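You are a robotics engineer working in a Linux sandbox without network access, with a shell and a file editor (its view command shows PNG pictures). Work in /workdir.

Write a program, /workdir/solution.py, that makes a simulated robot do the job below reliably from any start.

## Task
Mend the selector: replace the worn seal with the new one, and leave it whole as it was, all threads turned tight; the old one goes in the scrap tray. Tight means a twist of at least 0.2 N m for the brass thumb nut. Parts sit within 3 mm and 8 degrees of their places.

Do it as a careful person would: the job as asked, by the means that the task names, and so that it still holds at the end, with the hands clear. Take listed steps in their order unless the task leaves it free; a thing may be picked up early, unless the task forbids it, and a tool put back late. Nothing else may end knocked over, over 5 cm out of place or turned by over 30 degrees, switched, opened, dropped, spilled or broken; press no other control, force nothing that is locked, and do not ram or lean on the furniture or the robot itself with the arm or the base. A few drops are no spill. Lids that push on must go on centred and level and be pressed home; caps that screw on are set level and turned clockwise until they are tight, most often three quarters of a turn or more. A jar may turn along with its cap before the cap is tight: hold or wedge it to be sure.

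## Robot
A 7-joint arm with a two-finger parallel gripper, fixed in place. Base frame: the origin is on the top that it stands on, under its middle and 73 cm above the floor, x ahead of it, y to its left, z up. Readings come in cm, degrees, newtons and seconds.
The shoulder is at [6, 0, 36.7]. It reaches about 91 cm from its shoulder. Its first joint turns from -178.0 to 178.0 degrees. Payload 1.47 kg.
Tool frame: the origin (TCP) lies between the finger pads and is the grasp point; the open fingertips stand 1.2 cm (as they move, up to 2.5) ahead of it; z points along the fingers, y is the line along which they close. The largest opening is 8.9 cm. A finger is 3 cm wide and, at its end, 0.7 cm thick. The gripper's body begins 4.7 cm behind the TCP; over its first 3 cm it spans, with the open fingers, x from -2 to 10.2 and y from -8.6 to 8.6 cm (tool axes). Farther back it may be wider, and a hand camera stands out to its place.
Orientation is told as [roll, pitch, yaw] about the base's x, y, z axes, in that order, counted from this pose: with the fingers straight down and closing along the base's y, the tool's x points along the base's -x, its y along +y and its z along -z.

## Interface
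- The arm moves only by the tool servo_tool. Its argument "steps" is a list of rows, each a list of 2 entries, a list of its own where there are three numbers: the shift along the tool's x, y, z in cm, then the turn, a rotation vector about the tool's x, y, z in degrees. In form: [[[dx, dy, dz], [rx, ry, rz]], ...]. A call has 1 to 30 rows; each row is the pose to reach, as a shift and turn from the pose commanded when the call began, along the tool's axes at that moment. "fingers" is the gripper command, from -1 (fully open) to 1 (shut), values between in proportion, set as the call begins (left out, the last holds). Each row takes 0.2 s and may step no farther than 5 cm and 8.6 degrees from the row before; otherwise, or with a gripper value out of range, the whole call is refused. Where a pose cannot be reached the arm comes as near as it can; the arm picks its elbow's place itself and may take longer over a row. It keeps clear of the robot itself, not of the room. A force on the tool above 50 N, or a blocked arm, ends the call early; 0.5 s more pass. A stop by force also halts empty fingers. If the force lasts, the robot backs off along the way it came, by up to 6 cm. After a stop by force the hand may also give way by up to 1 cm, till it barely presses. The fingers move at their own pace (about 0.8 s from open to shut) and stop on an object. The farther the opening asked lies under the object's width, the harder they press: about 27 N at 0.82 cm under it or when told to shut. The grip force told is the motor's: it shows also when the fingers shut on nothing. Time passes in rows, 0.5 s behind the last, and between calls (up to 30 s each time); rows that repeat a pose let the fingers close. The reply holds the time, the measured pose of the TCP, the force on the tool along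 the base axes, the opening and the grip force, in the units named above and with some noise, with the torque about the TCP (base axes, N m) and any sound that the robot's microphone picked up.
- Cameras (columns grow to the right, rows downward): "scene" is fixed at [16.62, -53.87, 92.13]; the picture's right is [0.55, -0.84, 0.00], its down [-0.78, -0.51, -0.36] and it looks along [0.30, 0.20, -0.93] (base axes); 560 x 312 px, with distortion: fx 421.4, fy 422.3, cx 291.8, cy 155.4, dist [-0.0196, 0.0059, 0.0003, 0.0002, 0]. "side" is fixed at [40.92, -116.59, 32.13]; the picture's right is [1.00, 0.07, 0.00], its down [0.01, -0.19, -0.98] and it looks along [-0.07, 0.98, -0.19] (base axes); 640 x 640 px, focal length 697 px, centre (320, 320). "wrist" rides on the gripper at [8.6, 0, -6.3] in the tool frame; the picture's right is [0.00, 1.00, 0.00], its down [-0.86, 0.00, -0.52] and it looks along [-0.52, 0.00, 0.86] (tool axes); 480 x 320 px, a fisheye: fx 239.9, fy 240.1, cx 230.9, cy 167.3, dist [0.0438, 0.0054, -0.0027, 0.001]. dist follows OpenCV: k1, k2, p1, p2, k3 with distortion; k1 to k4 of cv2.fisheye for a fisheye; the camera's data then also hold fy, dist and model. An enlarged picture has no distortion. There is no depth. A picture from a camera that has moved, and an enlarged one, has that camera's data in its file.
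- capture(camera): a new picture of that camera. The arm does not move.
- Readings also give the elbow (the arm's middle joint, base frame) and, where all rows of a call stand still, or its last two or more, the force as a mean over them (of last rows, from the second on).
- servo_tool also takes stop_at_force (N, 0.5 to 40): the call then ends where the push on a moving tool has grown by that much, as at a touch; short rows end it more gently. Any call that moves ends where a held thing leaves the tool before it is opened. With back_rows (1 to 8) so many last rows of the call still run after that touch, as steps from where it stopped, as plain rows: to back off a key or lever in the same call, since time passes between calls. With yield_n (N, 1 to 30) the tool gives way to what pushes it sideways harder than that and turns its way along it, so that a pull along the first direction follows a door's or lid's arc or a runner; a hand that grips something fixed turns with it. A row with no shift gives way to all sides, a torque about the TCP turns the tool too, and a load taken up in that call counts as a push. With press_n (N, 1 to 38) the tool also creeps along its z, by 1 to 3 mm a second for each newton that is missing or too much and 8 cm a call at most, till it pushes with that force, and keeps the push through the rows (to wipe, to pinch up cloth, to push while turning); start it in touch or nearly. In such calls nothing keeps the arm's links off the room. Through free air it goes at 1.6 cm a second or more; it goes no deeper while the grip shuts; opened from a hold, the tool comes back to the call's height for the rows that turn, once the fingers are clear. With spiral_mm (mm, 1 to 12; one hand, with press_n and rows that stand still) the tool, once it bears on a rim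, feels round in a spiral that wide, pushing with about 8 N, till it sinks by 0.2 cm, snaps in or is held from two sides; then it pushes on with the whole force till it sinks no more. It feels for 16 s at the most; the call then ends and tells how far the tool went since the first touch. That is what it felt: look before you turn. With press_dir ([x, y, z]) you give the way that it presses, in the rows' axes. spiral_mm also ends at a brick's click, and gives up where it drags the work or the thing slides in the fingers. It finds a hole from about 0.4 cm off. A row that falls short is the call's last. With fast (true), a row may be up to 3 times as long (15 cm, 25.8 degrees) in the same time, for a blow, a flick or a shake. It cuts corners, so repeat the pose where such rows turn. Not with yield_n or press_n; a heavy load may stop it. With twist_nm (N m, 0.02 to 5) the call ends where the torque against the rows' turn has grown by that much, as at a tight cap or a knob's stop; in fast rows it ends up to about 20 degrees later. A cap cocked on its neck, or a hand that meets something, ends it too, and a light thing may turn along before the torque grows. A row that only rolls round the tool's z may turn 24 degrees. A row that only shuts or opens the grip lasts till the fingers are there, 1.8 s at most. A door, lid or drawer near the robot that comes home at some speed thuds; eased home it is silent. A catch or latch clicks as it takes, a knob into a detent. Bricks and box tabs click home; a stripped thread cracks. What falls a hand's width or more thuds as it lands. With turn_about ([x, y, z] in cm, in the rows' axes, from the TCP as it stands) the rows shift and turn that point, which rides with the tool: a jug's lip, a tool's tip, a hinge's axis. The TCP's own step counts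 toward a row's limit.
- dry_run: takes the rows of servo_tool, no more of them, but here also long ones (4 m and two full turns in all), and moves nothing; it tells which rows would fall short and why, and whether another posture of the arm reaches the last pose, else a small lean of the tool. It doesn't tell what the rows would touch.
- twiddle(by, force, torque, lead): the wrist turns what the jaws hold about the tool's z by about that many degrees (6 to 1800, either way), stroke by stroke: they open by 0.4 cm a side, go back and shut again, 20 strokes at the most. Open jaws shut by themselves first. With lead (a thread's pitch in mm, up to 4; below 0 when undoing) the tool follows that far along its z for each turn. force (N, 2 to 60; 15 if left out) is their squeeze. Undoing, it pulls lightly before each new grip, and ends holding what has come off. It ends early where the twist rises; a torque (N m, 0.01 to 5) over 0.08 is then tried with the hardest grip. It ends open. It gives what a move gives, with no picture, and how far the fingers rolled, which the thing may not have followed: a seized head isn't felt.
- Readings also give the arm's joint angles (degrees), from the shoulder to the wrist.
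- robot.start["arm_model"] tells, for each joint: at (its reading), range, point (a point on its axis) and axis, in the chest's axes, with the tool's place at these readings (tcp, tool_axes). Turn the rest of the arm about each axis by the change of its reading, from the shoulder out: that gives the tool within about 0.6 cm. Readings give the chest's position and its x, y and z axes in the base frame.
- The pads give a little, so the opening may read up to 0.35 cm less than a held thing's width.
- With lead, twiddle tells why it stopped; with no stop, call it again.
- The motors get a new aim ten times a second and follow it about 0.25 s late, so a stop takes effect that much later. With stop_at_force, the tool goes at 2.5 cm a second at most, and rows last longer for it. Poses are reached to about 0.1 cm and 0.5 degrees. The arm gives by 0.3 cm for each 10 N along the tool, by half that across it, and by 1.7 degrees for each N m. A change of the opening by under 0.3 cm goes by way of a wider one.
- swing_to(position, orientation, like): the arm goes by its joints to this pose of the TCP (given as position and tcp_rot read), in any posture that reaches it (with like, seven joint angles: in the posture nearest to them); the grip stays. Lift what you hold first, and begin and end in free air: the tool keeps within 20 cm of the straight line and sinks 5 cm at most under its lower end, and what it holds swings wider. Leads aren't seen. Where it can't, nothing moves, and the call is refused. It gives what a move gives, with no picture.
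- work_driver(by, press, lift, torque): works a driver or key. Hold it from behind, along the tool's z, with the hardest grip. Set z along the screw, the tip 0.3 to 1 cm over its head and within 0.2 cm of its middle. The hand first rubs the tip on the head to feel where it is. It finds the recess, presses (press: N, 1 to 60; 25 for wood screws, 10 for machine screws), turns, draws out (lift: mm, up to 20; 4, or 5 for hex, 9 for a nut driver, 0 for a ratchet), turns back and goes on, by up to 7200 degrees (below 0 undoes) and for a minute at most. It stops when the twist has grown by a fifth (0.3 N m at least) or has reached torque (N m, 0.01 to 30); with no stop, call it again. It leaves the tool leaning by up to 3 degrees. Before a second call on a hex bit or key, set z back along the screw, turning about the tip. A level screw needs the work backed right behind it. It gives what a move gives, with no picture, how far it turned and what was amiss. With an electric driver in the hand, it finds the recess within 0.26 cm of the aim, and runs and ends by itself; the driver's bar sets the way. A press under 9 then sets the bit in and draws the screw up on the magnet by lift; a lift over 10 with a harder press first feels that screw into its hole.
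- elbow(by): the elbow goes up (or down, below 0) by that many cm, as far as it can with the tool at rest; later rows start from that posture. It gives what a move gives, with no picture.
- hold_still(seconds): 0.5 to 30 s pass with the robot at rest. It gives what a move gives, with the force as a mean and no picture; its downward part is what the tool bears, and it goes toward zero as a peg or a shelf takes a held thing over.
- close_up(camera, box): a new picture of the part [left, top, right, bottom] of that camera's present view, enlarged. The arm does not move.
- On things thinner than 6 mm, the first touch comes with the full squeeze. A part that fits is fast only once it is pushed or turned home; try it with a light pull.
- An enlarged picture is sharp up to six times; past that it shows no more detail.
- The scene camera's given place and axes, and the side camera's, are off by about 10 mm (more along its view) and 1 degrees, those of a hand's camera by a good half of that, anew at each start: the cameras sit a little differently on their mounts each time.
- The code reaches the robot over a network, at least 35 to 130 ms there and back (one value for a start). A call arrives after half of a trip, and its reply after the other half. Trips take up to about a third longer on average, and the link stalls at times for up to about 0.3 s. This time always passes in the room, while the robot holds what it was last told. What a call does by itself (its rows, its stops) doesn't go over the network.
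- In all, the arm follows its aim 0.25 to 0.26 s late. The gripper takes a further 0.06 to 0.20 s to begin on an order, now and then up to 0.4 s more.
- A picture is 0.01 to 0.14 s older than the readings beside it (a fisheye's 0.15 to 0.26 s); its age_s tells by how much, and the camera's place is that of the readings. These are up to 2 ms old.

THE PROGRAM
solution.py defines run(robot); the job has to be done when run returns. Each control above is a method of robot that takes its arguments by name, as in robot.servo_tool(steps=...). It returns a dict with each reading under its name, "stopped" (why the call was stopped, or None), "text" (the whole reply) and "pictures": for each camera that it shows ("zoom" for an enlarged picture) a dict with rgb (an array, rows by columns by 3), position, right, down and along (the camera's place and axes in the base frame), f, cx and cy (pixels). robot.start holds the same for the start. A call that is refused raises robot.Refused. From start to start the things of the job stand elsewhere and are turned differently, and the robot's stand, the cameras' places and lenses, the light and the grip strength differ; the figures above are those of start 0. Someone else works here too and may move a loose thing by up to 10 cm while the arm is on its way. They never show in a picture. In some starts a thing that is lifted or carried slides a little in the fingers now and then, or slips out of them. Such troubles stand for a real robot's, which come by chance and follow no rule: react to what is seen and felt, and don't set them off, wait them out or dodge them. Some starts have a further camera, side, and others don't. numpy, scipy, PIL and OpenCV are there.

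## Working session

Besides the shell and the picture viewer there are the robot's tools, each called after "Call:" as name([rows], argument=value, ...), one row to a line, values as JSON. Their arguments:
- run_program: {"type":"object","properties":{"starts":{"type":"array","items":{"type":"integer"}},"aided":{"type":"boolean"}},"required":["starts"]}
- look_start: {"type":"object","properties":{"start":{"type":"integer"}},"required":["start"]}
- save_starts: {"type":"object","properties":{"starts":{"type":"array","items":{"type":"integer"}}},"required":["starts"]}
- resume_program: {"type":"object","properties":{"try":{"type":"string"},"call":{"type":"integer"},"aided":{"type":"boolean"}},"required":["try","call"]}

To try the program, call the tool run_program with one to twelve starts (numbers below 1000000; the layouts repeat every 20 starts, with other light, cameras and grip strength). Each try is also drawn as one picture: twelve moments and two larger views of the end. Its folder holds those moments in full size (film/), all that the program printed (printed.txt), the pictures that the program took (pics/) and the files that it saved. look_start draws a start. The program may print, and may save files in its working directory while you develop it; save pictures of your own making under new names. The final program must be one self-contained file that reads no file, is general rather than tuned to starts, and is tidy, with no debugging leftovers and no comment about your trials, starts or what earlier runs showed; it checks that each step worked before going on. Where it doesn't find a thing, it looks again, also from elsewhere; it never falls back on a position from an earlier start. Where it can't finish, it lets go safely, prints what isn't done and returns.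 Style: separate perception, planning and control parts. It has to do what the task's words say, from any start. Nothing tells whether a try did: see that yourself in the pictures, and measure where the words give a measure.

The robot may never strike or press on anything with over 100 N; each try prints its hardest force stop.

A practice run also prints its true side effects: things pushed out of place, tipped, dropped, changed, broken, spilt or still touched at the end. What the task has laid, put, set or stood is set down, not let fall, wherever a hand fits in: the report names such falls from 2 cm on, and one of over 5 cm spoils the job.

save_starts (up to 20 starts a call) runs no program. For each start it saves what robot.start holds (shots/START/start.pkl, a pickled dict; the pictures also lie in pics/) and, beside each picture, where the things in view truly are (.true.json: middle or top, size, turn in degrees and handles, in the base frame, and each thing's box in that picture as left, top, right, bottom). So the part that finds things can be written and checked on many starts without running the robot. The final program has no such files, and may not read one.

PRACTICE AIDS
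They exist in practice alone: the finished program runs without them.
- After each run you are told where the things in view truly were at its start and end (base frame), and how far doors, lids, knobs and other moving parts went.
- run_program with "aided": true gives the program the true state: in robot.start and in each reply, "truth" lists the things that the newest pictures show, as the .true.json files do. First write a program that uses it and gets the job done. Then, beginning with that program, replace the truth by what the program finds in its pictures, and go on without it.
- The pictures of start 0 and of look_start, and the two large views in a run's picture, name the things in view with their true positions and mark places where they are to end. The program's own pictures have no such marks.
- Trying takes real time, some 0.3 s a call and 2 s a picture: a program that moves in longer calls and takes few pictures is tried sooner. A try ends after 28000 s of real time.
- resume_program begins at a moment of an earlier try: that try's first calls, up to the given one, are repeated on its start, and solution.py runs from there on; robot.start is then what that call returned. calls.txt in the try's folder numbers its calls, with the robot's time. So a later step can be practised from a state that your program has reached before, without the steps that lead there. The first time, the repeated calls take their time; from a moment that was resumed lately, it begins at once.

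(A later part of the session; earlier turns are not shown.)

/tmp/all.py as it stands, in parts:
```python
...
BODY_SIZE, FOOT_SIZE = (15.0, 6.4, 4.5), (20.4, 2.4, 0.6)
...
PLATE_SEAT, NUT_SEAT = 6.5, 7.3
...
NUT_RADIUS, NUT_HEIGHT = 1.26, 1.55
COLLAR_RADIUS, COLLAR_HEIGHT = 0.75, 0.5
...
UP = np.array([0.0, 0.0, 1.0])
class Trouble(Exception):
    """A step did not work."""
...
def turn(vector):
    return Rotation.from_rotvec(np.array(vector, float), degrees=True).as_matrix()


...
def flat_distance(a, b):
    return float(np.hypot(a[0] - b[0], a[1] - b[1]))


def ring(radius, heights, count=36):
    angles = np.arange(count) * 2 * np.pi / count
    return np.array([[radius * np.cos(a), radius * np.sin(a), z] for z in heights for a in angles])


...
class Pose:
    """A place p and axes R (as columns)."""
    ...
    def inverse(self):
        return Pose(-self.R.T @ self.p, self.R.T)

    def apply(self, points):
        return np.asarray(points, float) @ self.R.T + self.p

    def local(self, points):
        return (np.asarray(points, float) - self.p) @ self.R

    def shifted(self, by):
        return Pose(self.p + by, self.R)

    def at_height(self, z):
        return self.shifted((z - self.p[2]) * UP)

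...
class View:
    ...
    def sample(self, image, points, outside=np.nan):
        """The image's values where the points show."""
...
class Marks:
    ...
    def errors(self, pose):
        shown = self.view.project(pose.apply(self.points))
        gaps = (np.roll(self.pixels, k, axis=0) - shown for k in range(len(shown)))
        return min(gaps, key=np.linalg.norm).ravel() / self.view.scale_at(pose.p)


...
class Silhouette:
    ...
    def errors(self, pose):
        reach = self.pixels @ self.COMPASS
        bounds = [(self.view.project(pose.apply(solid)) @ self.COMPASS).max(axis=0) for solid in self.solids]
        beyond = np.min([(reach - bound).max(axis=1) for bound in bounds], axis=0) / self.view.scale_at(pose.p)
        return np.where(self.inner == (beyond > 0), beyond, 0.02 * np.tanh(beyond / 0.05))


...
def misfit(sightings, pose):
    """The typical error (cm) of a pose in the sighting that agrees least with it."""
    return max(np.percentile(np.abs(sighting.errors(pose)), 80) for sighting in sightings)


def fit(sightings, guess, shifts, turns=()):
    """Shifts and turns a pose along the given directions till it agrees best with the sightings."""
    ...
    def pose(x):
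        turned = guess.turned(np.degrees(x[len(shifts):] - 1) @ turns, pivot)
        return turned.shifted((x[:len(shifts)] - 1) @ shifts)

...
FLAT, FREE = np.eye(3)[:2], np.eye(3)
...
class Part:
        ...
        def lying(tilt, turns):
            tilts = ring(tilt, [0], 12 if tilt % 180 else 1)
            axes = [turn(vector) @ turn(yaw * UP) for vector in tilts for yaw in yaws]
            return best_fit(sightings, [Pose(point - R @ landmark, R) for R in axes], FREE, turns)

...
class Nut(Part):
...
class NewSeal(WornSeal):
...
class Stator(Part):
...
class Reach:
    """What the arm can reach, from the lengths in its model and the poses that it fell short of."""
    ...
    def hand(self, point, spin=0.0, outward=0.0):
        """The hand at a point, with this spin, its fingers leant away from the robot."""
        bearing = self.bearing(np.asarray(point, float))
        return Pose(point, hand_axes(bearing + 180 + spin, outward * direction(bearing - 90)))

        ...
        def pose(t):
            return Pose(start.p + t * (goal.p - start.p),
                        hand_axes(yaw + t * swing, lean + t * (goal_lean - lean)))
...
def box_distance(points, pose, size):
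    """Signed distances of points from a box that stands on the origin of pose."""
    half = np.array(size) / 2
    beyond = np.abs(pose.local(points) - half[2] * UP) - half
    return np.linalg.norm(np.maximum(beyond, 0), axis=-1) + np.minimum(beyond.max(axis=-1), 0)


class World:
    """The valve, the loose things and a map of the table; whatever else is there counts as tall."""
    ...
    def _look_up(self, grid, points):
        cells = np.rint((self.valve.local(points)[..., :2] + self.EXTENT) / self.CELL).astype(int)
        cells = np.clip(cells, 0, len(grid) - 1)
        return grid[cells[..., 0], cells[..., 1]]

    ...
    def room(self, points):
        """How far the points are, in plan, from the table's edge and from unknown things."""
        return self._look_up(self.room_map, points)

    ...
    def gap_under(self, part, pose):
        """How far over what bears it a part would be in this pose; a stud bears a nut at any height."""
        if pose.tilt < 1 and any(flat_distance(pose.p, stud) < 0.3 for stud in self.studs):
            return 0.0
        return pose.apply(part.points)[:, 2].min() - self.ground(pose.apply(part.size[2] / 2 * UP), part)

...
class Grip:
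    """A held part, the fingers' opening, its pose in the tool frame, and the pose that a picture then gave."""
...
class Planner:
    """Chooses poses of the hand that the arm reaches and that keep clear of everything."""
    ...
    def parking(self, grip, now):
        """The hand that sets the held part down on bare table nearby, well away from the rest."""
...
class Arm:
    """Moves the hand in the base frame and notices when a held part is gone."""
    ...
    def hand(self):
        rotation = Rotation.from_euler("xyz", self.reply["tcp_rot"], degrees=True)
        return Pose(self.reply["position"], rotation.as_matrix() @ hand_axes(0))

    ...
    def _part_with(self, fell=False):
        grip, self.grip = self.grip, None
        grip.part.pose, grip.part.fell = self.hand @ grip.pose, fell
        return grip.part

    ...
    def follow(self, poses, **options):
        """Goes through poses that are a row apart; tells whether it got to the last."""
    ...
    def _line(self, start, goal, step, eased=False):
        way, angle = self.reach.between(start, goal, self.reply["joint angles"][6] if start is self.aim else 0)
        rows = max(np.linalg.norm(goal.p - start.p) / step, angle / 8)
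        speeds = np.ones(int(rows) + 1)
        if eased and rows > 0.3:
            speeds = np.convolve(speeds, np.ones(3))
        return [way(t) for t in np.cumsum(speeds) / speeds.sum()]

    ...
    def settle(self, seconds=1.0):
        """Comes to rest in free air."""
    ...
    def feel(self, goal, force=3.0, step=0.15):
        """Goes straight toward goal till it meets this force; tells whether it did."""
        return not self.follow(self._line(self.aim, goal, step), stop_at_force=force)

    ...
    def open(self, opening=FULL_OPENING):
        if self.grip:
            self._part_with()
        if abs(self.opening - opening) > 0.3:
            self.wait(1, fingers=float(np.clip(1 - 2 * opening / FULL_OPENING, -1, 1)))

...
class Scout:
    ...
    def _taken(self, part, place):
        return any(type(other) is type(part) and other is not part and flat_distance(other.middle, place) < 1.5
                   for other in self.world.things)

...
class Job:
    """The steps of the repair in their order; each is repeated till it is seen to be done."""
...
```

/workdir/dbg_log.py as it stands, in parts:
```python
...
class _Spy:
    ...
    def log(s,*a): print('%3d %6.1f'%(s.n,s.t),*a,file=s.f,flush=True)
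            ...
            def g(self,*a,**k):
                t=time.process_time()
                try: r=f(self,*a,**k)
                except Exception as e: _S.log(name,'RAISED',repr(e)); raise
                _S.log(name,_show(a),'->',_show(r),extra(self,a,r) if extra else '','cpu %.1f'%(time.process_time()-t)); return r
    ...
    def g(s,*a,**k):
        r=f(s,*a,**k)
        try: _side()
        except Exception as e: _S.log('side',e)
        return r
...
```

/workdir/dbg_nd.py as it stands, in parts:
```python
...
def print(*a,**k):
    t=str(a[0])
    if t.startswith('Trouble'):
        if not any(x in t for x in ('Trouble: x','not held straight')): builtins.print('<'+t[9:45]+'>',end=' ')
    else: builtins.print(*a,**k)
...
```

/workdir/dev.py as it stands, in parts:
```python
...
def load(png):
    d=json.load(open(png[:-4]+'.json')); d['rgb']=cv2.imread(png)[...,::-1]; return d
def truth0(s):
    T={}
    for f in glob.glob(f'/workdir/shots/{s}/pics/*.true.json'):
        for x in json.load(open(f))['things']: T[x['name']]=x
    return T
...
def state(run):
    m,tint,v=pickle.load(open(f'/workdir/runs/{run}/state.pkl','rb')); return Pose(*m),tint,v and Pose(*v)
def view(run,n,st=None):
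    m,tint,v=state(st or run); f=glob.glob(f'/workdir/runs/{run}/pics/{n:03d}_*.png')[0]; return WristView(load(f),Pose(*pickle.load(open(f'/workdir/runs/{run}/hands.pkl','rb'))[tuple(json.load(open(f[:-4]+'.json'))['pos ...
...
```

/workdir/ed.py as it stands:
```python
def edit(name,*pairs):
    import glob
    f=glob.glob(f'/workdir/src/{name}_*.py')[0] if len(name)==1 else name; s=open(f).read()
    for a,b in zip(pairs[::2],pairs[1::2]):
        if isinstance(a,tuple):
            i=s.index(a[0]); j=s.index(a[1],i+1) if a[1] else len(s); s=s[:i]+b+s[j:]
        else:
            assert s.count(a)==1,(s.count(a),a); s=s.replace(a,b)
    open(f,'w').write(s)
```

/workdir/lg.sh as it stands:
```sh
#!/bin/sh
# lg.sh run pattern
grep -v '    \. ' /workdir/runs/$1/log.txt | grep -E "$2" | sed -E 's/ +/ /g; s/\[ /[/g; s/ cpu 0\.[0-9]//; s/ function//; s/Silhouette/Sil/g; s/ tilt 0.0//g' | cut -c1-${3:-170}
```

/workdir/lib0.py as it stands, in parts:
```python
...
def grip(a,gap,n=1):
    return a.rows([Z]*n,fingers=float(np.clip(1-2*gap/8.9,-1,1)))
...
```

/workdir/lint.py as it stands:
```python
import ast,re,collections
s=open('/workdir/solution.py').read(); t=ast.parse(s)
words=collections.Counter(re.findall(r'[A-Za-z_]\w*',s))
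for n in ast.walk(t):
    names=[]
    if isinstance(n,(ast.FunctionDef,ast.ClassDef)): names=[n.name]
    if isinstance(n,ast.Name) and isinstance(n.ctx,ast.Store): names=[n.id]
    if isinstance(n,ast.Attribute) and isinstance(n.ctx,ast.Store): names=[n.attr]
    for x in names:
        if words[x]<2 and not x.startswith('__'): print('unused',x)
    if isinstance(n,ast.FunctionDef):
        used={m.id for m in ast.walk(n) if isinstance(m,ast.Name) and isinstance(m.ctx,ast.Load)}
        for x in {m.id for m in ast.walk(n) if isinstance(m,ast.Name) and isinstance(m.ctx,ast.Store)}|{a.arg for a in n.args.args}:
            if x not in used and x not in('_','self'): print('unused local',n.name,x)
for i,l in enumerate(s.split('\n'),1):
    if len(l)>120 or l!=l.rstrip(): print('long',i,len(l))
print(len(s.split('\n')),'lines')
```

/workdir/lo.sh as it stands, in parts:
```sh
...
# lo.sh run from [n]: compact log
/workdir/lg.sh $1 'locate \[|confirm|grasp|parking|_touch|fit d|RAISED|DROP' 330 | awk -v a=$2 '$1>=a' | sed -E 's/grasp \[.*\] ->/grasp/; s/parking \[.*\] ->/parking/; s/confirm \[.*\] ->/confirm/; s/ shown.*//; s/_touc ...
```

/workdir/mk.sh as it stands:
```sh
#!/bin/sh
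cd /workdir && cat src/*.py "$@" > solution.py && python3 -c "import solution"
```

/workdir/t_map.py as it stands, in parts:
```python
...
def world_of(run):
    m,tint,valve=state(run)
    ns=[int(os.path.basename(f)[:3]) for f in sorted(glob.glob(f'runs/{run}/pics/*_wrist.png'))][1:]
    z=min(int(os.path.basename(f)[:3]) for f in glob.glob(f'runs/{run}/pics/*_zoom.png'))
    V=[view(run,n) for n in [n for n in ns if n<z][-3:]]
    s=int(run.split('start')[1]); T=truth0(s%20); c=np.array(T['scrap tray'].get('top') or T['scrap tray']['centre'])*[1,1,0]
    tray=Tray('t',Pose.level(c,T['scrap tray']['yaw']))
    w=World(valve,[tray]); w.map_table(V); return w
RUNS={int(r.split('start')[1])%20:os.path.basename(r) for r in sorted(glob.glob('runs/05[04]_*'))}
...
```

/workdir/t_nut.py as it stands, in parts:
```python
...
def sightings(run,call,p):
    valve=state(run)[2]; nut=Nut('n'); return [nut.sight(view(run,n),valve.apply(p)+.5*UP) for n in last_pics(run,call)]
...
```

```bash
cd /workdir && grep -n 'best_fit' src/*.py && cat > e1.py <<'E'
from ed import edit
edit('c',
('def best_fit(','def calibrate'),
'''def best_fits(sightings, guesses, shifts, turns=(), count=4):
    """The fits that begin at the best of these guesses."""
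    def roughly(pose):
        return sum(np.abs(sighting.errors(pose)).mean() for sighting in sightings)

    return [fit(sightings, guess, shifts, turns) for guess in sorted(guesses, key=roughly)[:count]]


''')
edit('d',
'''    def locate(self, sightings, gap_under):
        """The pose that sightings''',
'''    def doubt(self, sightings, pose):
        """How much speaks against a pose, on the scale of the misfit."""
        return misfit(sightings, pose) + 0.01 * (pose.tilt > 1)

    def locate(self, sightings, gap_under):
        """The pose that sightings''',
('        def lying(tilt, turns):','class Nut'),
'''        def lying(tilts, turns):
            for tilt in tilts:
                vectors = ring(tilt, [0], 12 if tilt % 180 else 1)
                axes = [turn(vector) @ turn(yaw * UP) for vector in vectors for yaw in yaws]
                yield from best_fits(sightings, [Pose(point - R @ landmark, R) for R in axes], FREE, turns)

        def likeliest(poses, least, most):
            poses = [pose for pose in poses
                     if misfit(sightings, pose) < self.tolerance and least < gap_under(pose) < most]
            return min(poses, key=lambda pose: self.doubt(sightings, pose), default=None)

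        resting = list(lying(self.rests, UP))
        return (likeliest(resting, -0.3, 0.3) or likeliest(resting, -0.3, 3.0)
                or likeliest(lying(range(0, 181, 45), FREE), -1.2, 3.0))


''',
'''    rests = (0, 44, 90, 180)
    waist = (2 * NUT_RADIUS, COLLAR_HEIGHT, NUT_HEIGHT)
''',
'''    rests = (0, 45, 90, 180)
    waist = (2 * NUT_RADIUS, COLLAR_HEIGHT, NUT_HEIGHT)

    def doubt(self, sightings, pose):
        """An outline also fits the mirrored tilt; the bore, which shows little colour, tells the two apart."""
        def colour_in_bore(view):
            end, colour = NUT_HEIGHT * (pose.local(view.camera.p)[2] > 0), view.saturation * view.value + 1
            bore, face = (view.sample(colour, pose.apply(ring(radius, [end], 12)), 1) for radius in (0.15, 0.58))
            return min(bore.mean() / np.median(face), 1)

        return super().doubt(sightings, pose) + 0.06 * np.mean([colour_in_bore(seen.view) for seen in sightings])
''',
'''        pose = best_fit([seen], guesses, FLAT, UP, tries=5)
''',
'''        pose = min(best_fits([seen], guesses, FLAT, UP, count=5), key=lambda trial: misfit([seen], trial))
''')
edit('f',
'self.bare_map = self.room_map = None','self.bare_map = self.room_map = self.inland_map = None',
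'''        self.room_map = (depth(~unknown) - depth(unknown)) * self.CELL
''',
'''        self.room_map = (depth(~unknown) - depth(unknown)) * self.CELL
        table = self.seen_bare.astype(np.uint8) | (self.valve.local(self.cells)[..., :2] == 0).all(axis=2)
        self.inland_map = depth(cv2.fillConvexPoly(table, cv2.convexHull(cv2.findNonZero(table)), 1)) * self.CELL
''',
'''    def boxes(self, without=None):
''',
'''    def inland(self, points):
        """How far the points are from the table's edge."""
        return self._look_up(self.inland_map, points)

    def boxes(self, without=None):
''',
'''            costs = cost + 0.8 * np.maximum(4.5 - apart, 0) + 0.25 * np.maximum(12 - room, 0)
''',
'''            costs = cost + 0.8 * np.maximum(4.5 - apart, 0) + 0.25 * np.maximum(12 - room, 0)
            if 90 in part.rests:    # it may roll if it falls on the way
                costs += 0.12 * np.maximum(28 - world.inland(places), 0)
''')
edit('f','''        table = self.seen_bare.astype(np.uint8) | (self.valve.local(self.cells)[..., :2] == 0).all(axis=2)
''','''        table = np.uint8(self.seen_bare | (box_distance(self.cells, self.valve, BODY_SIZE) < 1.0))
''')
E
python3 e1.py; ./mk.sh; python3 lint.py; cat > t_park.py <<'E'
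from t_map import *
for s in sorted(RUNS):
    w=world_of(RUNS[s]); reach=Reach(pickle.load(open(f'shots/{s}/start.pkl','rb'))); pl=Planner(reach,w); T=truth0(s); v=w.valve
    nuts=[Nut('n',Pose(x).at_height(NUT_SEAT)) for x in w.studs]; st=Stator('s',v.at_height(PLATE_SEAT)); new=NewSeal('x',Pose(np.array(T['new seal']['centre'])*[1,1,0]))
    w.things+=[*nuts,st,new]; out=[]
    for p,spin in ((nuts[0],145),(nuts[1],145),(st,0)):
        now=reach.hand(p.pose.p+(3.5 if p is st else 2.9)*UP,spin); g=Grip(p,p.waist[0],now.inverse()@p.pose)
        h=pl.parking(g,now.shifted(2*UP)); p.pose=h@g.pose; q=v.inverse()@p.pose
        out.append('%s spin %d room %.0f'%(q.p[:2].round(),reach.spin(h),w.room(p.pose.p))+(' yaw %d'%q.yaw if p is st else ''))
    print(s,' | '.join(out))
E
python3 t_park.py
```

```text
src/c_fit.py:161:def best_fit(sightings, guesses, shifts, turns=(), tries=2):
src/d_parts.py:58:            return best_fit(sightings, [Pose(point - R @ landmark, R) for R in axes], FREE, turns)
src/d_parts.py:162:        pose = best_fit([seen], guesses, FLAT, UP, tries=5)
unused run
1873 lines
0 [-16.   4.] spin 20 room 14 | [  6. -10.] spin 37 room 14 | [ -8. -10.] spin 9 room 14 yaw -2
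1 [-16.   2.] spin 19 room 14 | [  4. -10.] spin 32 room 14 | [-10. -10.] spin 3 room 14 yaw -6
2 [-4. 10.] spin 14 room 8 | [14. -6.] spin 3 room 18 | [ -2. -10.] spin 9 room 14 yaw -2
3 [-14.   6.] spin 19 room 13 | [ 4. 10.] spin 18 room 11 | [-18.  -4.] spin -27 room 20 yaw -32
4 [-16.   0.] spin 26 room 14 | [ 6. 10.] spin 18 room 8 | [  0. -10.] spin 8 room 14 yaw -2
5 [-22.   4.] spin 12 room 13 | [ 4. 10.] spin 14 room 10 | [ -6. -10.] spin 2 room 14 yaw -7
6 [ -4. -10.] spin -25 room 14 | [14. -6.] spin -1 room 18 | [ 10. -14.] spin 7 room 10 yaw -9
7 [-18.   0.] spin 19 room 13 | [  6. -10.] spin 32 room 14 | [ -8. -10.] spin 3 room 14 yaw -7
8 [-6. 10.] spin 6 room 14 | [ 2. 10.] spin 10 room 12 | [14.  6.] spin -41 room 14 yaw -37
9 [-10.  -8.] spin 8 room 16 | [14. -6.] spin 3 room 18 | [ 2. -8.] spin 6 room 16 yaw -2
10 [-14.   6.] spin 8 room 9 | [14. -6.] spin -1 room 18 | [-12. -10.] spin 4 room 14 yaw -8
11 [-16.  -0.] spin 9 room 14 | [ 2. 10.] spin -53 room 6 | [-18.  -8.] spin -11 room 16 yaw -15
12 [-2. 10.] spin 11 room 13 | [ 6. 10.] spin 14 room 12 | [  2. -10.] spin 10 room 14 yaw -3
13 [-14.   6.] spin 8 room 10 | [10.  8.] spin 15 room 13 | [-10. -10.] spin 4 room 14 yaw -8
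14 [-14.   6.] spin 8 room 14 | [4. 8.] spin 43 room 14 | [  0. -12.] spin 5 room 12 yaw -8
15 [-14.   6.] spin 13 room 16 | [ 4. 10.] spin 14 room 12 | [ -6. -10.] spin 3 room 14 yaw -7
16 [-14.   6.] spin 8 room 9 | [10. -8.] spin 0 room 16 | [-12. -10.] spin 4 room 14 yaw -8
17 [-16.  -2.] spin 59 room 17 | [ 6. 10.] spin 18 room 9 | [  0. -10.] spin 8 room 14 yaw -2
18 [-10.  -8.] spin 8 room 16 | [14. -6.] spin 3 room 18 | [  2. -10.] spin 8 room 14 yaw -2
19 [-16.   4.] spin 12 room 14 | [12.  8.] spin 16 room 16 | [ -2. -10.] spin 3 room 14 yaw -7
```

```bash
cd /workdir && cat > t_nut4.py <<'E'
from t_nut import *
import time
def w4(r):
    c=r[0]; run,call,p,tilt=c; S=sightings(run,call,p); v=state(run)[2]; nut=Nut('n'); w=World(v,[Stator('s',v.at_height(PLATE_SEAT))]); t=time.process_time()
    q=nut.locate(S,lambda x:w.gap_under(nut,x)); return c,q and (v.local(q.p),q.tilt),time.process_time()-t
if __name__=='__main__':
    with Pool(2) as P: R=P.map(w4,pickle.load(open('/tmp/nutfits.pkl','rb')))
    for c,q,t in R:
        if q is None or abs(q[1]-c[3])>5 or np.linalg.norm(q[0]-c[2])>.15: print(c,q)
    print(np.percentile([r[2] for r in R],[50,100]))
E
OMP_NUM_THREADS=1 python3 t_nut4.py
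```

```text
('040_start18', 219, array([ 5.758, -0.728,  8.098]), 44.0) (array([ 5.778, -0.018,  7.926]), 0.0)
('040_start18', 231, array([ 5.03 , -0.263,  8.071]), 44.0) (array([ 5.76 , -0.025,  7.844]), 8.537736462515939e-07)
('048_start0', 193, array([-12.037,   0.04 ,   0.168]), 0.0) (array([-11.647,   0.487,   1.299]), 89.99999999999999)
('048_start19', 168, array([-4.833,  0.145,  7.938]), 44.0) (array([-5.292, -0.346,  7.954]), 45.000000000000014)
('048_start19', 175, array([-5.636, -0.723,  8.685]), 90.0) (array([-5.276, -0.322,  7.937]), 45.00000000000001)
('048_start19', 187, array([-5.103, -1.009,  7.889]), 44.0) (array([-5.298, -0.684,  7.968]), 45.00000000000001)
('048_start19', 194, array([-5.092, -1.015,  7.954]), 44.0) (array([-5.272, -0.697,  8.034]), 45.000000000000014)
('048_start19', 201, array([-5.157, -0.979,  7.844]), 44.0) (array([-5.29 , -0.774,  7.887]), 45.00000000000001)
('048_start19', 208, array([-5.174, -0.913,  7.911]), 44.0) (array([-5.256, -0.751,  7.973]), 45.00000000000001)
('049_start8', 346, array([-3.529,  9.23 ,  2.062]), 139.7) (array([-4.407,  8.862,  0.518]), 45.000000000000014)
('060_start43', 302, array([8.437, 9.577, 0.1  ]), 0.0) (array([ 7.911, 10.038,  0.503]), 45.000000000000014)
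('060_start47', 186, array([-11.514,  10.285,   0.199]), 0.0) (array([-11.126,  10.883,   0.517]), 45.00000000000001)
('060_start49', 161, array([ 4.416, -8.148,  0.194]), 0.0) (array([ 3.71 , -8.269,  0.552]), 45.00000000000001)
('060_start53', 243, array([-5.638,  6.082,  0.467]), 0.0) (array([-4.904,  6.006,  0.527]), 45.0)
[0.243 0.39 ]
```

```bash
cd /workdir
cat > dbg_nd2.py <<'E'

import builtins
def print(*a,**k):
    t=str(a[0])
    if t.startswith('Trouble'):
        if 'Trouble: x' not in t: builtins.print('<'+t[9:50].replace('the ','').replace(' is not held straight','~').replace(' where it was seen',' there')+'>',end='')
    else: builtins.print(*a,**k)
def _where(part):
    out={}; key='nut' if isinstance(part,Nut) else part.name
    for cam in ('scene','wrist'):
        U=_S.capture(camera=cam).get('truth',[]); U=U['things'] if isinstance(U,dict) else U
        for x in U:
            if key in x['name'] and not _J.scout._taken(part,x['centre']): out[tuple(np.round(_J.world.valve.local(x['centre'])).astype(int).tolist())]=round(x['tilt'])
    return str(out).replace(' ','')
_D={}
_move=Arm.move
def _m(s,*w):
    rng=_D.setdefault('rng',np.random.default_rng(int(abs(s.robot.start['position'][0])*100)+SEED))
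    if s.grip and len(w)>=3 and _D.get(s.grip.part.name,0)<LIMIT.get(s.grip.part.name,0)+_D.get('more',0)*isinstance(s.grip.part,Nut):
        part=s.grip.part
        P=[p for a,b in zip([s.aim,*w],w) for p in s._line(a,b,1.6,eased=True)]
        ks=[i for i,p in enumerate(P[:-3]) if i>3 and box_distance(p.p*[1,1,0],_J.world.valve,BODY_SIZE)<2 and min(flat_distance(p.p,q.p) for q in (P[0],P[-1]))>.3]
        if ks:
            _D[part.name]=_D.get(part.name,0)+1; k=int(rng.choice(ks))
            s.follow(P[:k-1]); at=P[k]@s.grip.pose; s._part_with(fell=True); part.pose=at
            s.follow([p for p in P[k-1:k+4] if p.p[2]>P[k].p[2]-2],fingers=0.1)
            s.feel(s.aim.at_height(25),force=20,step=1); s.settle(2)
            r=_where(part); print('\n'+part.name[:4],str(np.round(_J.world.valve.local(at.p)).astype(int).tolist()).replace(' ',''),r,end=''); _S.log('DROP',part.name,r)
            raise Trouble('x')
    return _move(s,*w)
Arm.move=_m
_fs=Job.fit_stator
def _fs2(s): _fs(s); _D['more']=2
Job.fit_stator=_fs2
Job.tighten_nuts=lambda s:None
SEED=0; LIMIT={'near nut':1,'far nut':1}
E
./mk.sh dbg_log.py dbg_nd2.py
```

```text
(no output)
```

Call:
run_program(starts=[40,44,48,51,55,56,57,58], aided=true)

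```text
start 40: the program ran to its end; ended at 1358 s after 804 calls; force stops 1, the hardest at 52 N; side effects: none; picture: runs/061_start40/film.png
truly, at the start (base frame, cm): new seal middle [27.9, -24.9, 0.6], turned 105.0 degrees; stator head middle [44.9, -35.7, 8.0], turned -45.0 degrees; brass thumb nut middle [40.8, -31.6, 8.1], turned -45.0 degrees; brass thumb nut middle [49.0, -39.8, 8.1], turned -45.0 degrees; worn seal middle [44.9, -35.7, 5.9], turned -45.0 degrees; scrap tray top [53.5, -49.3, 0.4], turned -7.0 degrees
truly, at the end (base frame, cm): new seal middle [44.9, -35.7, 5.9], turned 135.0 degrees; stator head middle [44.9, -35.8, 8.0], turned -45.0 degrees; brass thumb nut middle [40.8, -31.6, 8.1], turned -107.0 degrees; brass thumb nut middle [52.5, -36.2, 0.8], turned -14.0 degrees; worn seal middle [53.7, -49.4, 1.0], turned -64.0 degrees; scrap tray top [53.5, -49.3, 0.4], turned -7.0 degrees; leaflet middle [64.4, -20.2, 13.3], turned -55.0 degrees; scrap tray middle [53.5, -49.3, 1.4], turned -7.0 degrees

near [-8,1,9] {(-10,-6,1):0}
far  [-1,1,11] {(6,5,1):0}
near [-6,-1,10] {(-17,-6,1):180}<near nut~.><near nut~.>
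near [-9,1,9] {(-20,3,1):90}<near nut~.><far nut is not there.><hand met something.><hand met something.><hand met something.><hand met something.><hand met something.><there is no room to grasp far nut.><there is no room to grasp far nut.><there is no room to grasp far nut.><there is no room to grasp far nut.><there is no room to grasp far nut.><there is no room to grasp far nut.><there is no room to grasp far nut.><there is no room to grasp far nut.><there is no room to grasp far nut.>Stopped: 15 tries failed. Not done: screw the far nut on; tighten both nuts; see that the worn seal is still in the tray.

start 44: the program ran to its end; ended at 1097 s after 652 calls; force stops 0; side effects: valve nut0 on the floor; picture: runs/061_start44/film.png
truly, at the start (base frame, cm): new seal middle [47.7, -28.4, 0.6], turned -164.0 degrees; stator head middle [44.9, -35.7, 8.0], turned -45.0 degrees; brass thumb nut middle [40.8, -31.6, 8.1], turned -45.0 degrees; brass thumb nut middle [49.0, -39.8, 8.1], turned -45.0 degrees; worn seal middle [44.9, -35.7, 5.9], turned -45.0 degrees; scrap tray top [55.8, -47.8, 0.4], turned 47.0 degrees; leaflet middle [55.3, -11.0, 13.3], turned -36.0 degrees
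truly, at the end (base frame, cm): new seal middle [44.9, -35.7, 5.9], turned -45.0 degrees; stator head middle [44.9, -35.7, 8.0], turned -45.0 degrees; brass thumb nut middle [29.6, -31.7, 0.8], turned -146.0 degrees; worn seal middle [55.8, -47.9, 1.0], turned -46.0 degrees; scrap tray top [55.8, -47.8, 0.4], turned 47.0 degrees; leaflet middle [56.0, -8.7, 13.3], turned -42.0 degrees; scrap tray middle [55.8, -47.8, 1.4], turned 47.0 degrees

near [-8,0,9] {(-18,-10,1):90}
far  [6,4,9] {(6,7,1):180}
near [-7,0,9] {(-10,-34,-72):90}Stopped: the near nut was not found. Not done: screw the near nut on; screw the far nut on; tighten both nuts; see that the worn seal is still in the tray.

start 48: the program ran to its end; ended at 1143 s after 695 calls; force stops 0; side effects: none; picture: runs/061_start48/film.png
truly, at the start (base frame, cm): new seal middle [4.4, -42.4, 0.6], turned -92.0 degrees; stator head middle [11.5, -42.0, 8.0], turned -90.0 degrees; brass thumb nut middle [11.5, -36.2, 8.1], turned -90.0 degrees; brass thumb nut middle [11.5, -47.8, 8.1], turned -90.0 degrees; worn seal middle [11.5, -42.0, 5.9], turned -90.0 degrees; scrap tray top [2.4, -60.9, 0.4], turned -87.0 degrees; scrap tray middle [2.4, -60.9, 1.4], turned -87.0 degrees; leaflet middle [43.4, -48.5, 13.3], turned -103.0 degrees
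truly, at the end (base frame, cm): new seal middle [11.5, -42.0, 5.9], turned -90.0 degrees; stator head middle [11.6, -42.0, 8.0], turned -90.0 degrees; brass thumb nut middle [50.1, 8.4, 1.2], turned -116.0 degrees; brass thumb nut middle [31.5, -50.6, 0.8], turned 7.0 degrees; worn seal middle [2.4, -61.1, 1.0], turned -135.0 degrees; scrap tray top [2.4, -60.9, 0.4], turned -87.0 degrees; leaflet middle [43.4, -48.5, 13.3], turned -103.0 degrees; scrap tray middle [2.4, -60.9, 1.4], turned -87.0 degrees

near [-6,1,10] {(-21,7,1):0}
far  [5,1,10] {(9,20,1):0}<near nut~.><near nut slipped out of fingers.>
near [-6,0,9] {(-19,7,1):180}<near nut~.><near nut slipped out of fingers.>
near [-2,3,11] {(-50,39,1):90}<a move fell short (out of reach).><a move fell short (out of reach).><a move fell short (out of reach).>Stopped: the near nut was not found. Not done: screw the near nut on; screw the far nut on; tighten both nuts; see that the worn seal is still in the tray.

start 51: the program ran to its end; ended at 1474 s after 844 calls; force stops 0; side effects: none; picture: runs/061_start51/film.png
truly, at the start (base frame, cm): new seal middle [47.8, 45.6, 0.6], turned 89.0 degrees; stator head middle [35.7, 52.0, 8.0], turned 45.0 degrees; brass thumb nut middle [31.6, 47.9, 8.1], turned 45.0 degrees; brass thumb nut middle [39.8, 56.1, 8.1], turned 45.0 degrees; worn seal middle [35.7, 52.0, 5.9], turned 45.0 degrees; scrap tray top [50.6, 64.9, 0.4], turned -34.0 degrees; reagent tube middle [-15.9, 31.5, 3.2], turned 45.0 degrees; filter cartridge middle [-18.7, 34.3, 3.5], turned 45.0 degrees; reagent tube middle [-13.1, 28.6, 3.2], turned 45.0 degrees; filter cartridge middle [-21.6, 37.1, 3.5], turned 45.0 degrees; pipette tip middle [-10.3, 25.8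, 3.0], turned 45.0 degrees; pipette tip middle [-7.4, 23.0, 3.0], turned 45.0 degrees; filter module middle [-19.7, 23.8, 2.1], turned 48.0 degrees; leaflet middle [17.3, 69.7, 13.3], turned 52.0 degrees; tip module middle [-26.8, 30.5, 2.1], turned 38.0 degrees; cold module middle [-12.9, 16.8, 2.1], turned 50.0 degrees
truly, at the end (base frame, cm): new seal middle [35.7, 52.0, 5.9], turned 45.0 degrees; stator head middle [35.7, 52.0, 8.0], turned 44.0 degrees; brass thumb nut middle [31.6, 47.9, 8.1], turned 163.0 degrees; brass thumb nut middle [39.8, 56.1, 8.1], turned -178.0 degrees; worn seal middle [50.3, 64.6, 1.0], turned 50.0 degrees; scrap tray top [50.6, 64.9, 0.4], turned -34.0 degrees; scrap tray middle [50.6, 64.9, 1.4], turned -34.0 degrees; leaflet middle [16.6, 70.0, 13.3], turned 52.0 degrees

near [-9,0,9] {(-17,0,1):90}
far  [5,1,10] {(5,15,1):0}
near [-8,0,9] {(-11,-1,1):90}<near nut~.>
near [-9,0,9] {(-24,-3,1):0}<hand met something.><hand met something.>
far  [6,1,9] {(0,12,1):180}<far nut~.><far nut~.>
far  [2,0,11] {(0,0,10):0}

start 55: the program ran to its end; ended at 1291 s after 718 calls; force stops 0; side effects: none; picture: runs/061_start55/film.png
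truly, at the start (base frame, cm): new seal middle [60.6, -22.8, 0.6], turned 1.0 degrees; stator head middle [52.0, -35.7, 8.0], turned -45.0 degrees; brass thumb nut middle [47.9, -31.6, 8.1], turned -45.0 degrees; brass thumb nut middle [56.1, -39.8, 8.1], turned -45.0 degrees; worn seal middle [52.0, -35.7, 5.9], turned -45.0 degrees; scrap tray top [67.2, -43.9, 0.4], turned -141.0 degrees; leaflet middle [74.2, -12.4, 13.3], turned -44.0 degrees; pipette tip middle [25.8, 10.3, 3.0], turned -45.0 degrees; reagent tube middle [28.6, 13.1, 3.2], turned -45.0 degrees; reagent tube middle [31.5, 15.9, 3.2], turned -45.0 degrees; pipette tip middle [23.0, 7.4, 3.0], turned -45.0 degrees; filter cartridge middle [34.3, 18.7, 3.5], turned -45.0 degrees; filter cartridge middle [37.1, 21.6, 3.5], turned -45.0 degrees; filter module middle [23.8, 19.7, 2.1], turned -42.0 degrees
truly, at the end (base frame, cm): new seal middle [52.0, -35.7, 5.9], turned -45.0 degrees; stator head middle [52.0, -35.8, 8.0], turned -45.0 degrees; brass thumb nut middle [47.9, -31.6, 8.6], turned -92.0 degrees; brass thumb nut middle [49.5, -21.5, 0.8], turned 5.0 degrees; worn seal middle [67.3, -44.0, 1.0], turned -33.0 degrees; scrap tray top [67.2, -44.0, 0.4], turned -141.0 degrees; scrap tray middle [67.2, -44.0, 1.4], turned -141.0 degrees; leaflet middle [74.2, -12.4, 13.3], turned -44.0 degrees

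near [-8,2,9] {(-23,5,1):0}
far  [5,4,9] {(7,15,1):180}
near [-8,1,9] {(-17,-2,1):90}<near nut~.><near nut~.>
near [-7,0,9] {(-26,-3,1):180}<a move fell short (out of reach).><a move fell short (out of reach).><a move fell short (out of reach).><a move fell short (out of reach).><a move fell short (out of reach).><near nut~.><a move fell short (out of reach).><near nut~.><a move fell short (out of reach).><near nut~.><a move fell short (out of reach).>Stopped: 15 tries failed. Not done: screw the near nut on; screw the far nut on; tighten both nuts; see that the worn seal is still in the tray.

start 56: the program ran to its end; ended at 1024 s after 610 calls; force stops 0; side effects: none; picture: runs/061_start56/film.png
truly, at the start (base frame, cm): new seal middle [42.1, -34.0, 0.6], turned 145.0 degrees; stator head middle [44.9, -28.6, 8.0], turned -45.0 degrees; brass thumb nut middle [40.8, -24.5, 8.1], turned -45.0 degrees; brass thumb nut middle [49.0, -32.7, 8.1], turned -45.0 degrees; worn seal middle [44.9, -28.6, 5.9], turned -45.0 degrees; scrap tray top [57.4, -45.2, 0.4], turned -10.0 degrees; scrap tray middle [57.4, -45.2, 1.4], turned -10.0 degrees; leaflet middle [59.5, -9.9, 13.3], turned -49.0 degrees
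truly, at the end (base frame, cm): new seal middle [44.9, -28.7, 5.9], turned -45.0 degrees; stator head middle [44.9, -28.6, 8.0], turned -45.0 degrees; brass thumb nut middle [23.5, -8.8, 0.8], turned 171.0 degrees; brass thumb nut middle [45.3, -42.7, 0.8], turned -109.0 degrees; worn seal middle [57.5, -45.3, 1.0], turned -54.0 degrees; scrap tray top [57.5, -45.2, 0.4], turned -10.0 degrees; leaflet middle [59.5, -9.9, 13.3], turned -49.0 degrees; scrap tray middle [57.5, -45.2, 1.4], turned -10.0 degrees

near [-8,2,10] {(-18,11,1):180}
far  [8,-4,10] {(7,-17,1):90}
near [-9,1,9] {(-29,-1,1):0}Stopped: the near nut was not found. Not done: screw the near nut on; screw the far nut on; tighten both nuts; see that the worn seal is still in the tray.

start 57: the program ran to its end; ended at 1195 s after 687 calls; force stops 0; side effects: none; picture: runs/061_start57/film.png
truly, at the start (base frame, cm): new seal middle [35.6, -17.9, 0.6], turned -78.0 degrees; stator head middle [44.9, -35.7, 8.0], turned -45.0 degrees; brass thumb nut middle [40.8, -31.6, 8.1], turned -45.0 degrees; brass thumb nut middle [49.0, -39.8, 8.1], turned -45.0 degrees; worn seal middle [44.9, -35.7, 5.9], turned -45.0 degrees; scrap tray top [58.4, -47.5, 0.4], turned -51.0 degrees; filter cartridge middle [30.1, 21.6, 3.5], turned -45.0 degrees; filter cartridge middle [27.2, 18.7, 3.5], turned -45.0 degrees; reagent tube middle [24.4, 15.9, 3.2], turned -45.0 degrees; reagent tube middle [21.6, 13.1, 3.2], turned -45.0 degrees; leaflet middle [69.3, -18.8, 13.3], turned -27.0 degrees; pipette tip middle [18.7, 10.3, 3.0], turned -45.0 degrees; pipette tip middle [15.9, 7.4, 3.0], turned -45.0 degrees; tip module middle [23.4, 26.8, 2.1], turned -52.0 degrees
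truly, at the end (base frame, cm): new seal middle [44.9, -35.7, 5.9], turned -45.0 degrees; stator head middle [45.0, -35.8, 8.0], turned -45.0 degrees; brass thumb nut middle [40.8, -31.6, 8.6], turned -42.0 degrees; brass thumb nut middle [53.3, -35.6, 0.8], turned 113.0 degrees; worn seal middle [58.5, -47.4, 1.0], turned 1.0 degrees; scrap tray top [58.4, -47.5, 0.4], turned -51.0 degrees; scrap tray middle [58.4, -47.5, 1.4], turned -51.0 degrees; leaflet middle [69.3, -18.8, 13.3], turned -27.0 degrees

near [-8,-1,9] {(-23,-15,1):180}
far  [6,2,9] {(6,6,1):0}
near [-8,0,9] {(-9,3,1):0}<hand met something.><hand met something.><a move fell short (out of reach).>
near [-8,2,9] {(-25,2,1):90}<a move fell short (out of reach).><a move fell short (out of reach).><a move fell short (out of reach).><near nut~.><near nut~.><a move fell short (out of reach).><a move fell short (out of reach).><a move fell short (out of reach).><a move fell short (out of reach).><a move fell short (out of reach).>Stopped: 15 tries failed. Not done: screw the near nut on; screw the far nut on; tighten both nuts; see that the worn seal is still in the tray.

start 58: the program ran to its end; ended at 1563 s after 928 calls; force stops 0; side effects: none; picture: runs/061_start58/film.png
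truly, at the start (base frame, cm): new seal middle [38.9, -20.0, 0.6], turned -27.0 degrees; stator head middle [41.4, -32.2, 8.0], turned -45.0 degrees; brass thumb nut middle [37.3, -28.1, 8.1], turned -45.0 degrees; brass thumb nut middle [45.5, -36.3, 8.1], turned -45.0 degrees; scrap tray top [52.2, -30.6, 0.4], turned 134.0 degrees; leaflet middle [66.4, -20.7, 13.3], turned -43.0 degrees; scrap tray middle [52.2, -30.6, 1.4], turned 134.0 degrees
truly, at the end (base frame, cm): new seal middle [41.4, -32.2, 5.9], turned -45.0 degrees; stator head middle [41.3, -32.2, 8.0], turned -45.0 degrees; brass thumb nut middle [37.3, -28.1, 8.1], turned -78.0 degrees; brass thumb nut middle [45.5, -36.3, 8.1], turned -153.0 degrees; worn seal middle [52.2, -30.7, 1.0], turned -96.0 degrees; scrap tray top [52.3, -30.6, 0.4], turned 134.0 degrees; scrap tray middle [52.3, -30.6, 1.4], turned 134.0 degrees; leaflet middle [66.4, -20.7, 13.3], turned -43.0 degrees

near [-7,-3,10] {(-11,-10,1):90}<near nut slipped out of fingers.>
far  [9,-2,9] {(9,-2,1):0}
near [-6,4,9] {(-16,17,1):90}<near nut~.><near nut~.>
near [-8,2,9] {(-16,4,1):0}<near nut slipped out of fingers.><near nut~.><near nut slipped out of fingers.><near nut~.><near nut~.>
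far  [6,0,10] {(9,-8,1):180}<far nut~.>
far  [-9,1,13] {(-28,13,1):90}<far nut~.>
```

```bash
cd /workdir
./lg.sh 061_start55 'locate \[|DROP|RAISED|grasp|parking' 300 | awk '$1>545' | sed -E 's/^([0-9]+) [0-9.]+/\1/; s/(grasp|parking) \[.*\] ->/\1/' | cut -c1-110; echo; grep 'out of reach\|fell short' runs/061_start55/log.txt | grep '   \. ' | sed -E 's/ +/ /g; s/F \[.*j7/j7/' | cut -c1-420 | tail -9
```

```text
546 DROP near nut {(-26,-3,1):180}
546 start_nut RAISED Trouble('x')
553 _examine RAISED Trouble('a move fell short (out of reach)')
561 _examine RAISED Trouble('a move fell short (out of reach)')
575 locate [[Sil Sil]] -> P([-26.375 -3.441 1.599] yaw 44.9 tilt 180.0) 0.018
575 grasp P([-26.905 -2.396 2.985] yaw -63.1 tilt 125.0) spin -72
578 pick RAISED Trouble('a move fell short (out of reach)')
584 _examine RAISED Trouble('a move fell short (out of reach)')
597 locate [[Sil Sil]] -> P([-26.371 -3.474 1.648] yaw 44.7 tilt 180.0) 0.018
597 grasp P([-26.306 -2.305 3.034] yaw -93.2 tilt 125.0) spin -102
600 pick RAISED Trouble('a move fell short (out of reach)')
610 locate [[Sil Sil]] -> P([-26.424 -3.446 1.604] yaw 44.0 tilt 180.0) 0.018
610 grasp P([-26.084 -4.566 2.989] yaw 106.9 tilt 125.0) spin 102
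621 start_nut RAISED BadGrip('the near nut is not held straight')
623 parking P([-23.026 2.315 2.934] yaw -60.0 tilt 155.2) spin -75 cpu 6.9
639 locate [[Sil Sil]] -> P([-23.694 3.026 1.256] yaw 31.0 tilt 90.0) 0.019
639 grasp P([-24.869 4.981 2.931] yaw -59.0 tilt 125.0) spin -79
642 pick RAISED Trouble('a move fell short (out of reach)')
652 locate [[Sil Sil]] -> P([-23.668 3.031 1.347] yaw 32.1 tilt 90.0) 0.02
652 grasp P([-24.542 4.425 3.287] yaw 122.1 tilt 150.0) spin 103
663 start_nut RAISED BadGrip('the near nut is not held straight')
665 parking P([-25.176 4.608 2.857] yaw 119.7 tilt 135.1) spin 100 cpu 3.7
668 park RAISED Trouble('a move fell short (out of reach)')
671 start_nut RAISED BadGrip('the near nut is not held straight')
673 parking P([-20.824 5.392 2.857] yaw -60.3 tilt 135.1) spin -79 cpu 3.7
689 locate [[Sil Sil]] -> P([-20.012 4.455 0.037] yaw 42.7) 0.018
689 grasp P([-20.012 4.455 2.826] yaw 17.2 tilt 180.0) spin 0
716 run_down RAISED Trouble('a move fell short (out of reach)')

668 1183.8 . servo 22 [0.0, 0.0, 0.0, -0.0, -0.0, -172.17] {} p [37.8, -15.07, 9.04] j7 -174.2 ['out of reach, approached as far as the arm can: row 14 (row 14: joint 5, 7 at its end (1 is at the shoulder); short by 0.2 cm and 9.0 degrees)'] J [36, 47, -46, 121] E 54
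669 1185.2 . servo 8 [-0.09, 1.77, -3.02, -0.0, 0.0, -0.0] {'stop_at_force': 20.0} p [37.81, -14.77, 10.25] j7 -174.3 ['out of reach, approached as far as the arm can: row 4 (row 4: joint 5, 7 at its end (1 is at the shoulder); short by 0.6 cm and 0.0 degrees)'] J [38, 46, -48, 121] E 55
671 1189.6 . elbow 0 {'by': 30} p [37.7, -14.84, 10.17] j7 -93.6 ['out of reach, approached as far as the arm can: row 1'] J [41, 48, -53, 122] E 54
673 1192.9 . elbow 0 {'by': 30} p [37.83, -14.79, 13.67] j7 -92.8 ['out of reach, approached as far as the arm can: row 1'] J [44, 44, -57, 122] E 56
674 1197.5 . elbow 0 {'by': 30} p [37.81, -14.8, 13.67] j7 -92.9 ['out of reach, approached as far as the arm can: row 1'] J [44, 44, -57, 122] E 56
680 1209.2 . elbow 0 {'by': 30} p [40.99, -17.17, 6.4] j7 -74.8 ['out of reach, approached as far as the arm can: row 1'] J [41, 69, -51, 106] E 44
691 1234.2 . elbow 0 {'by': 30} p [41.04, -19.72, 10.55] j7 172.7 ['out of reach, approached as far as the arm can: row 1'] J [13, 52, -61, 114] E 53
708 1267.0 . servo 19 [0.0, 0.0, 0.0, 0.0, 0.0, 145.0] {'press_n': 3, 'turn_about': [-0.06430624850840219, 0.017649351185480066, 2.3198306861765867]} p [47.9, -31.69, 10.65] j7 176.5 ['out of reach, approached as far as the arm can: row 5 (row 5: joint 7 at its end (1 is at the shoulder); short by 0.0 cm and 1.0 degrees)'] J [-5, 80, -75, 74] E 40
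716 1285.4 . servo 22 [0.03, -0.06, -0.0, -0.05, -0.15, 172.13] {} p [47.84, -31.72, 10.52] j7 175.4 ['out of reach, approached as far as the arm can: row 16 (row 16: joint 7 at its end (1 is at the shoulder); short by 0.1 cm and 7.0 degrees)'] J [-4, 92, -90, 74] E 36
```

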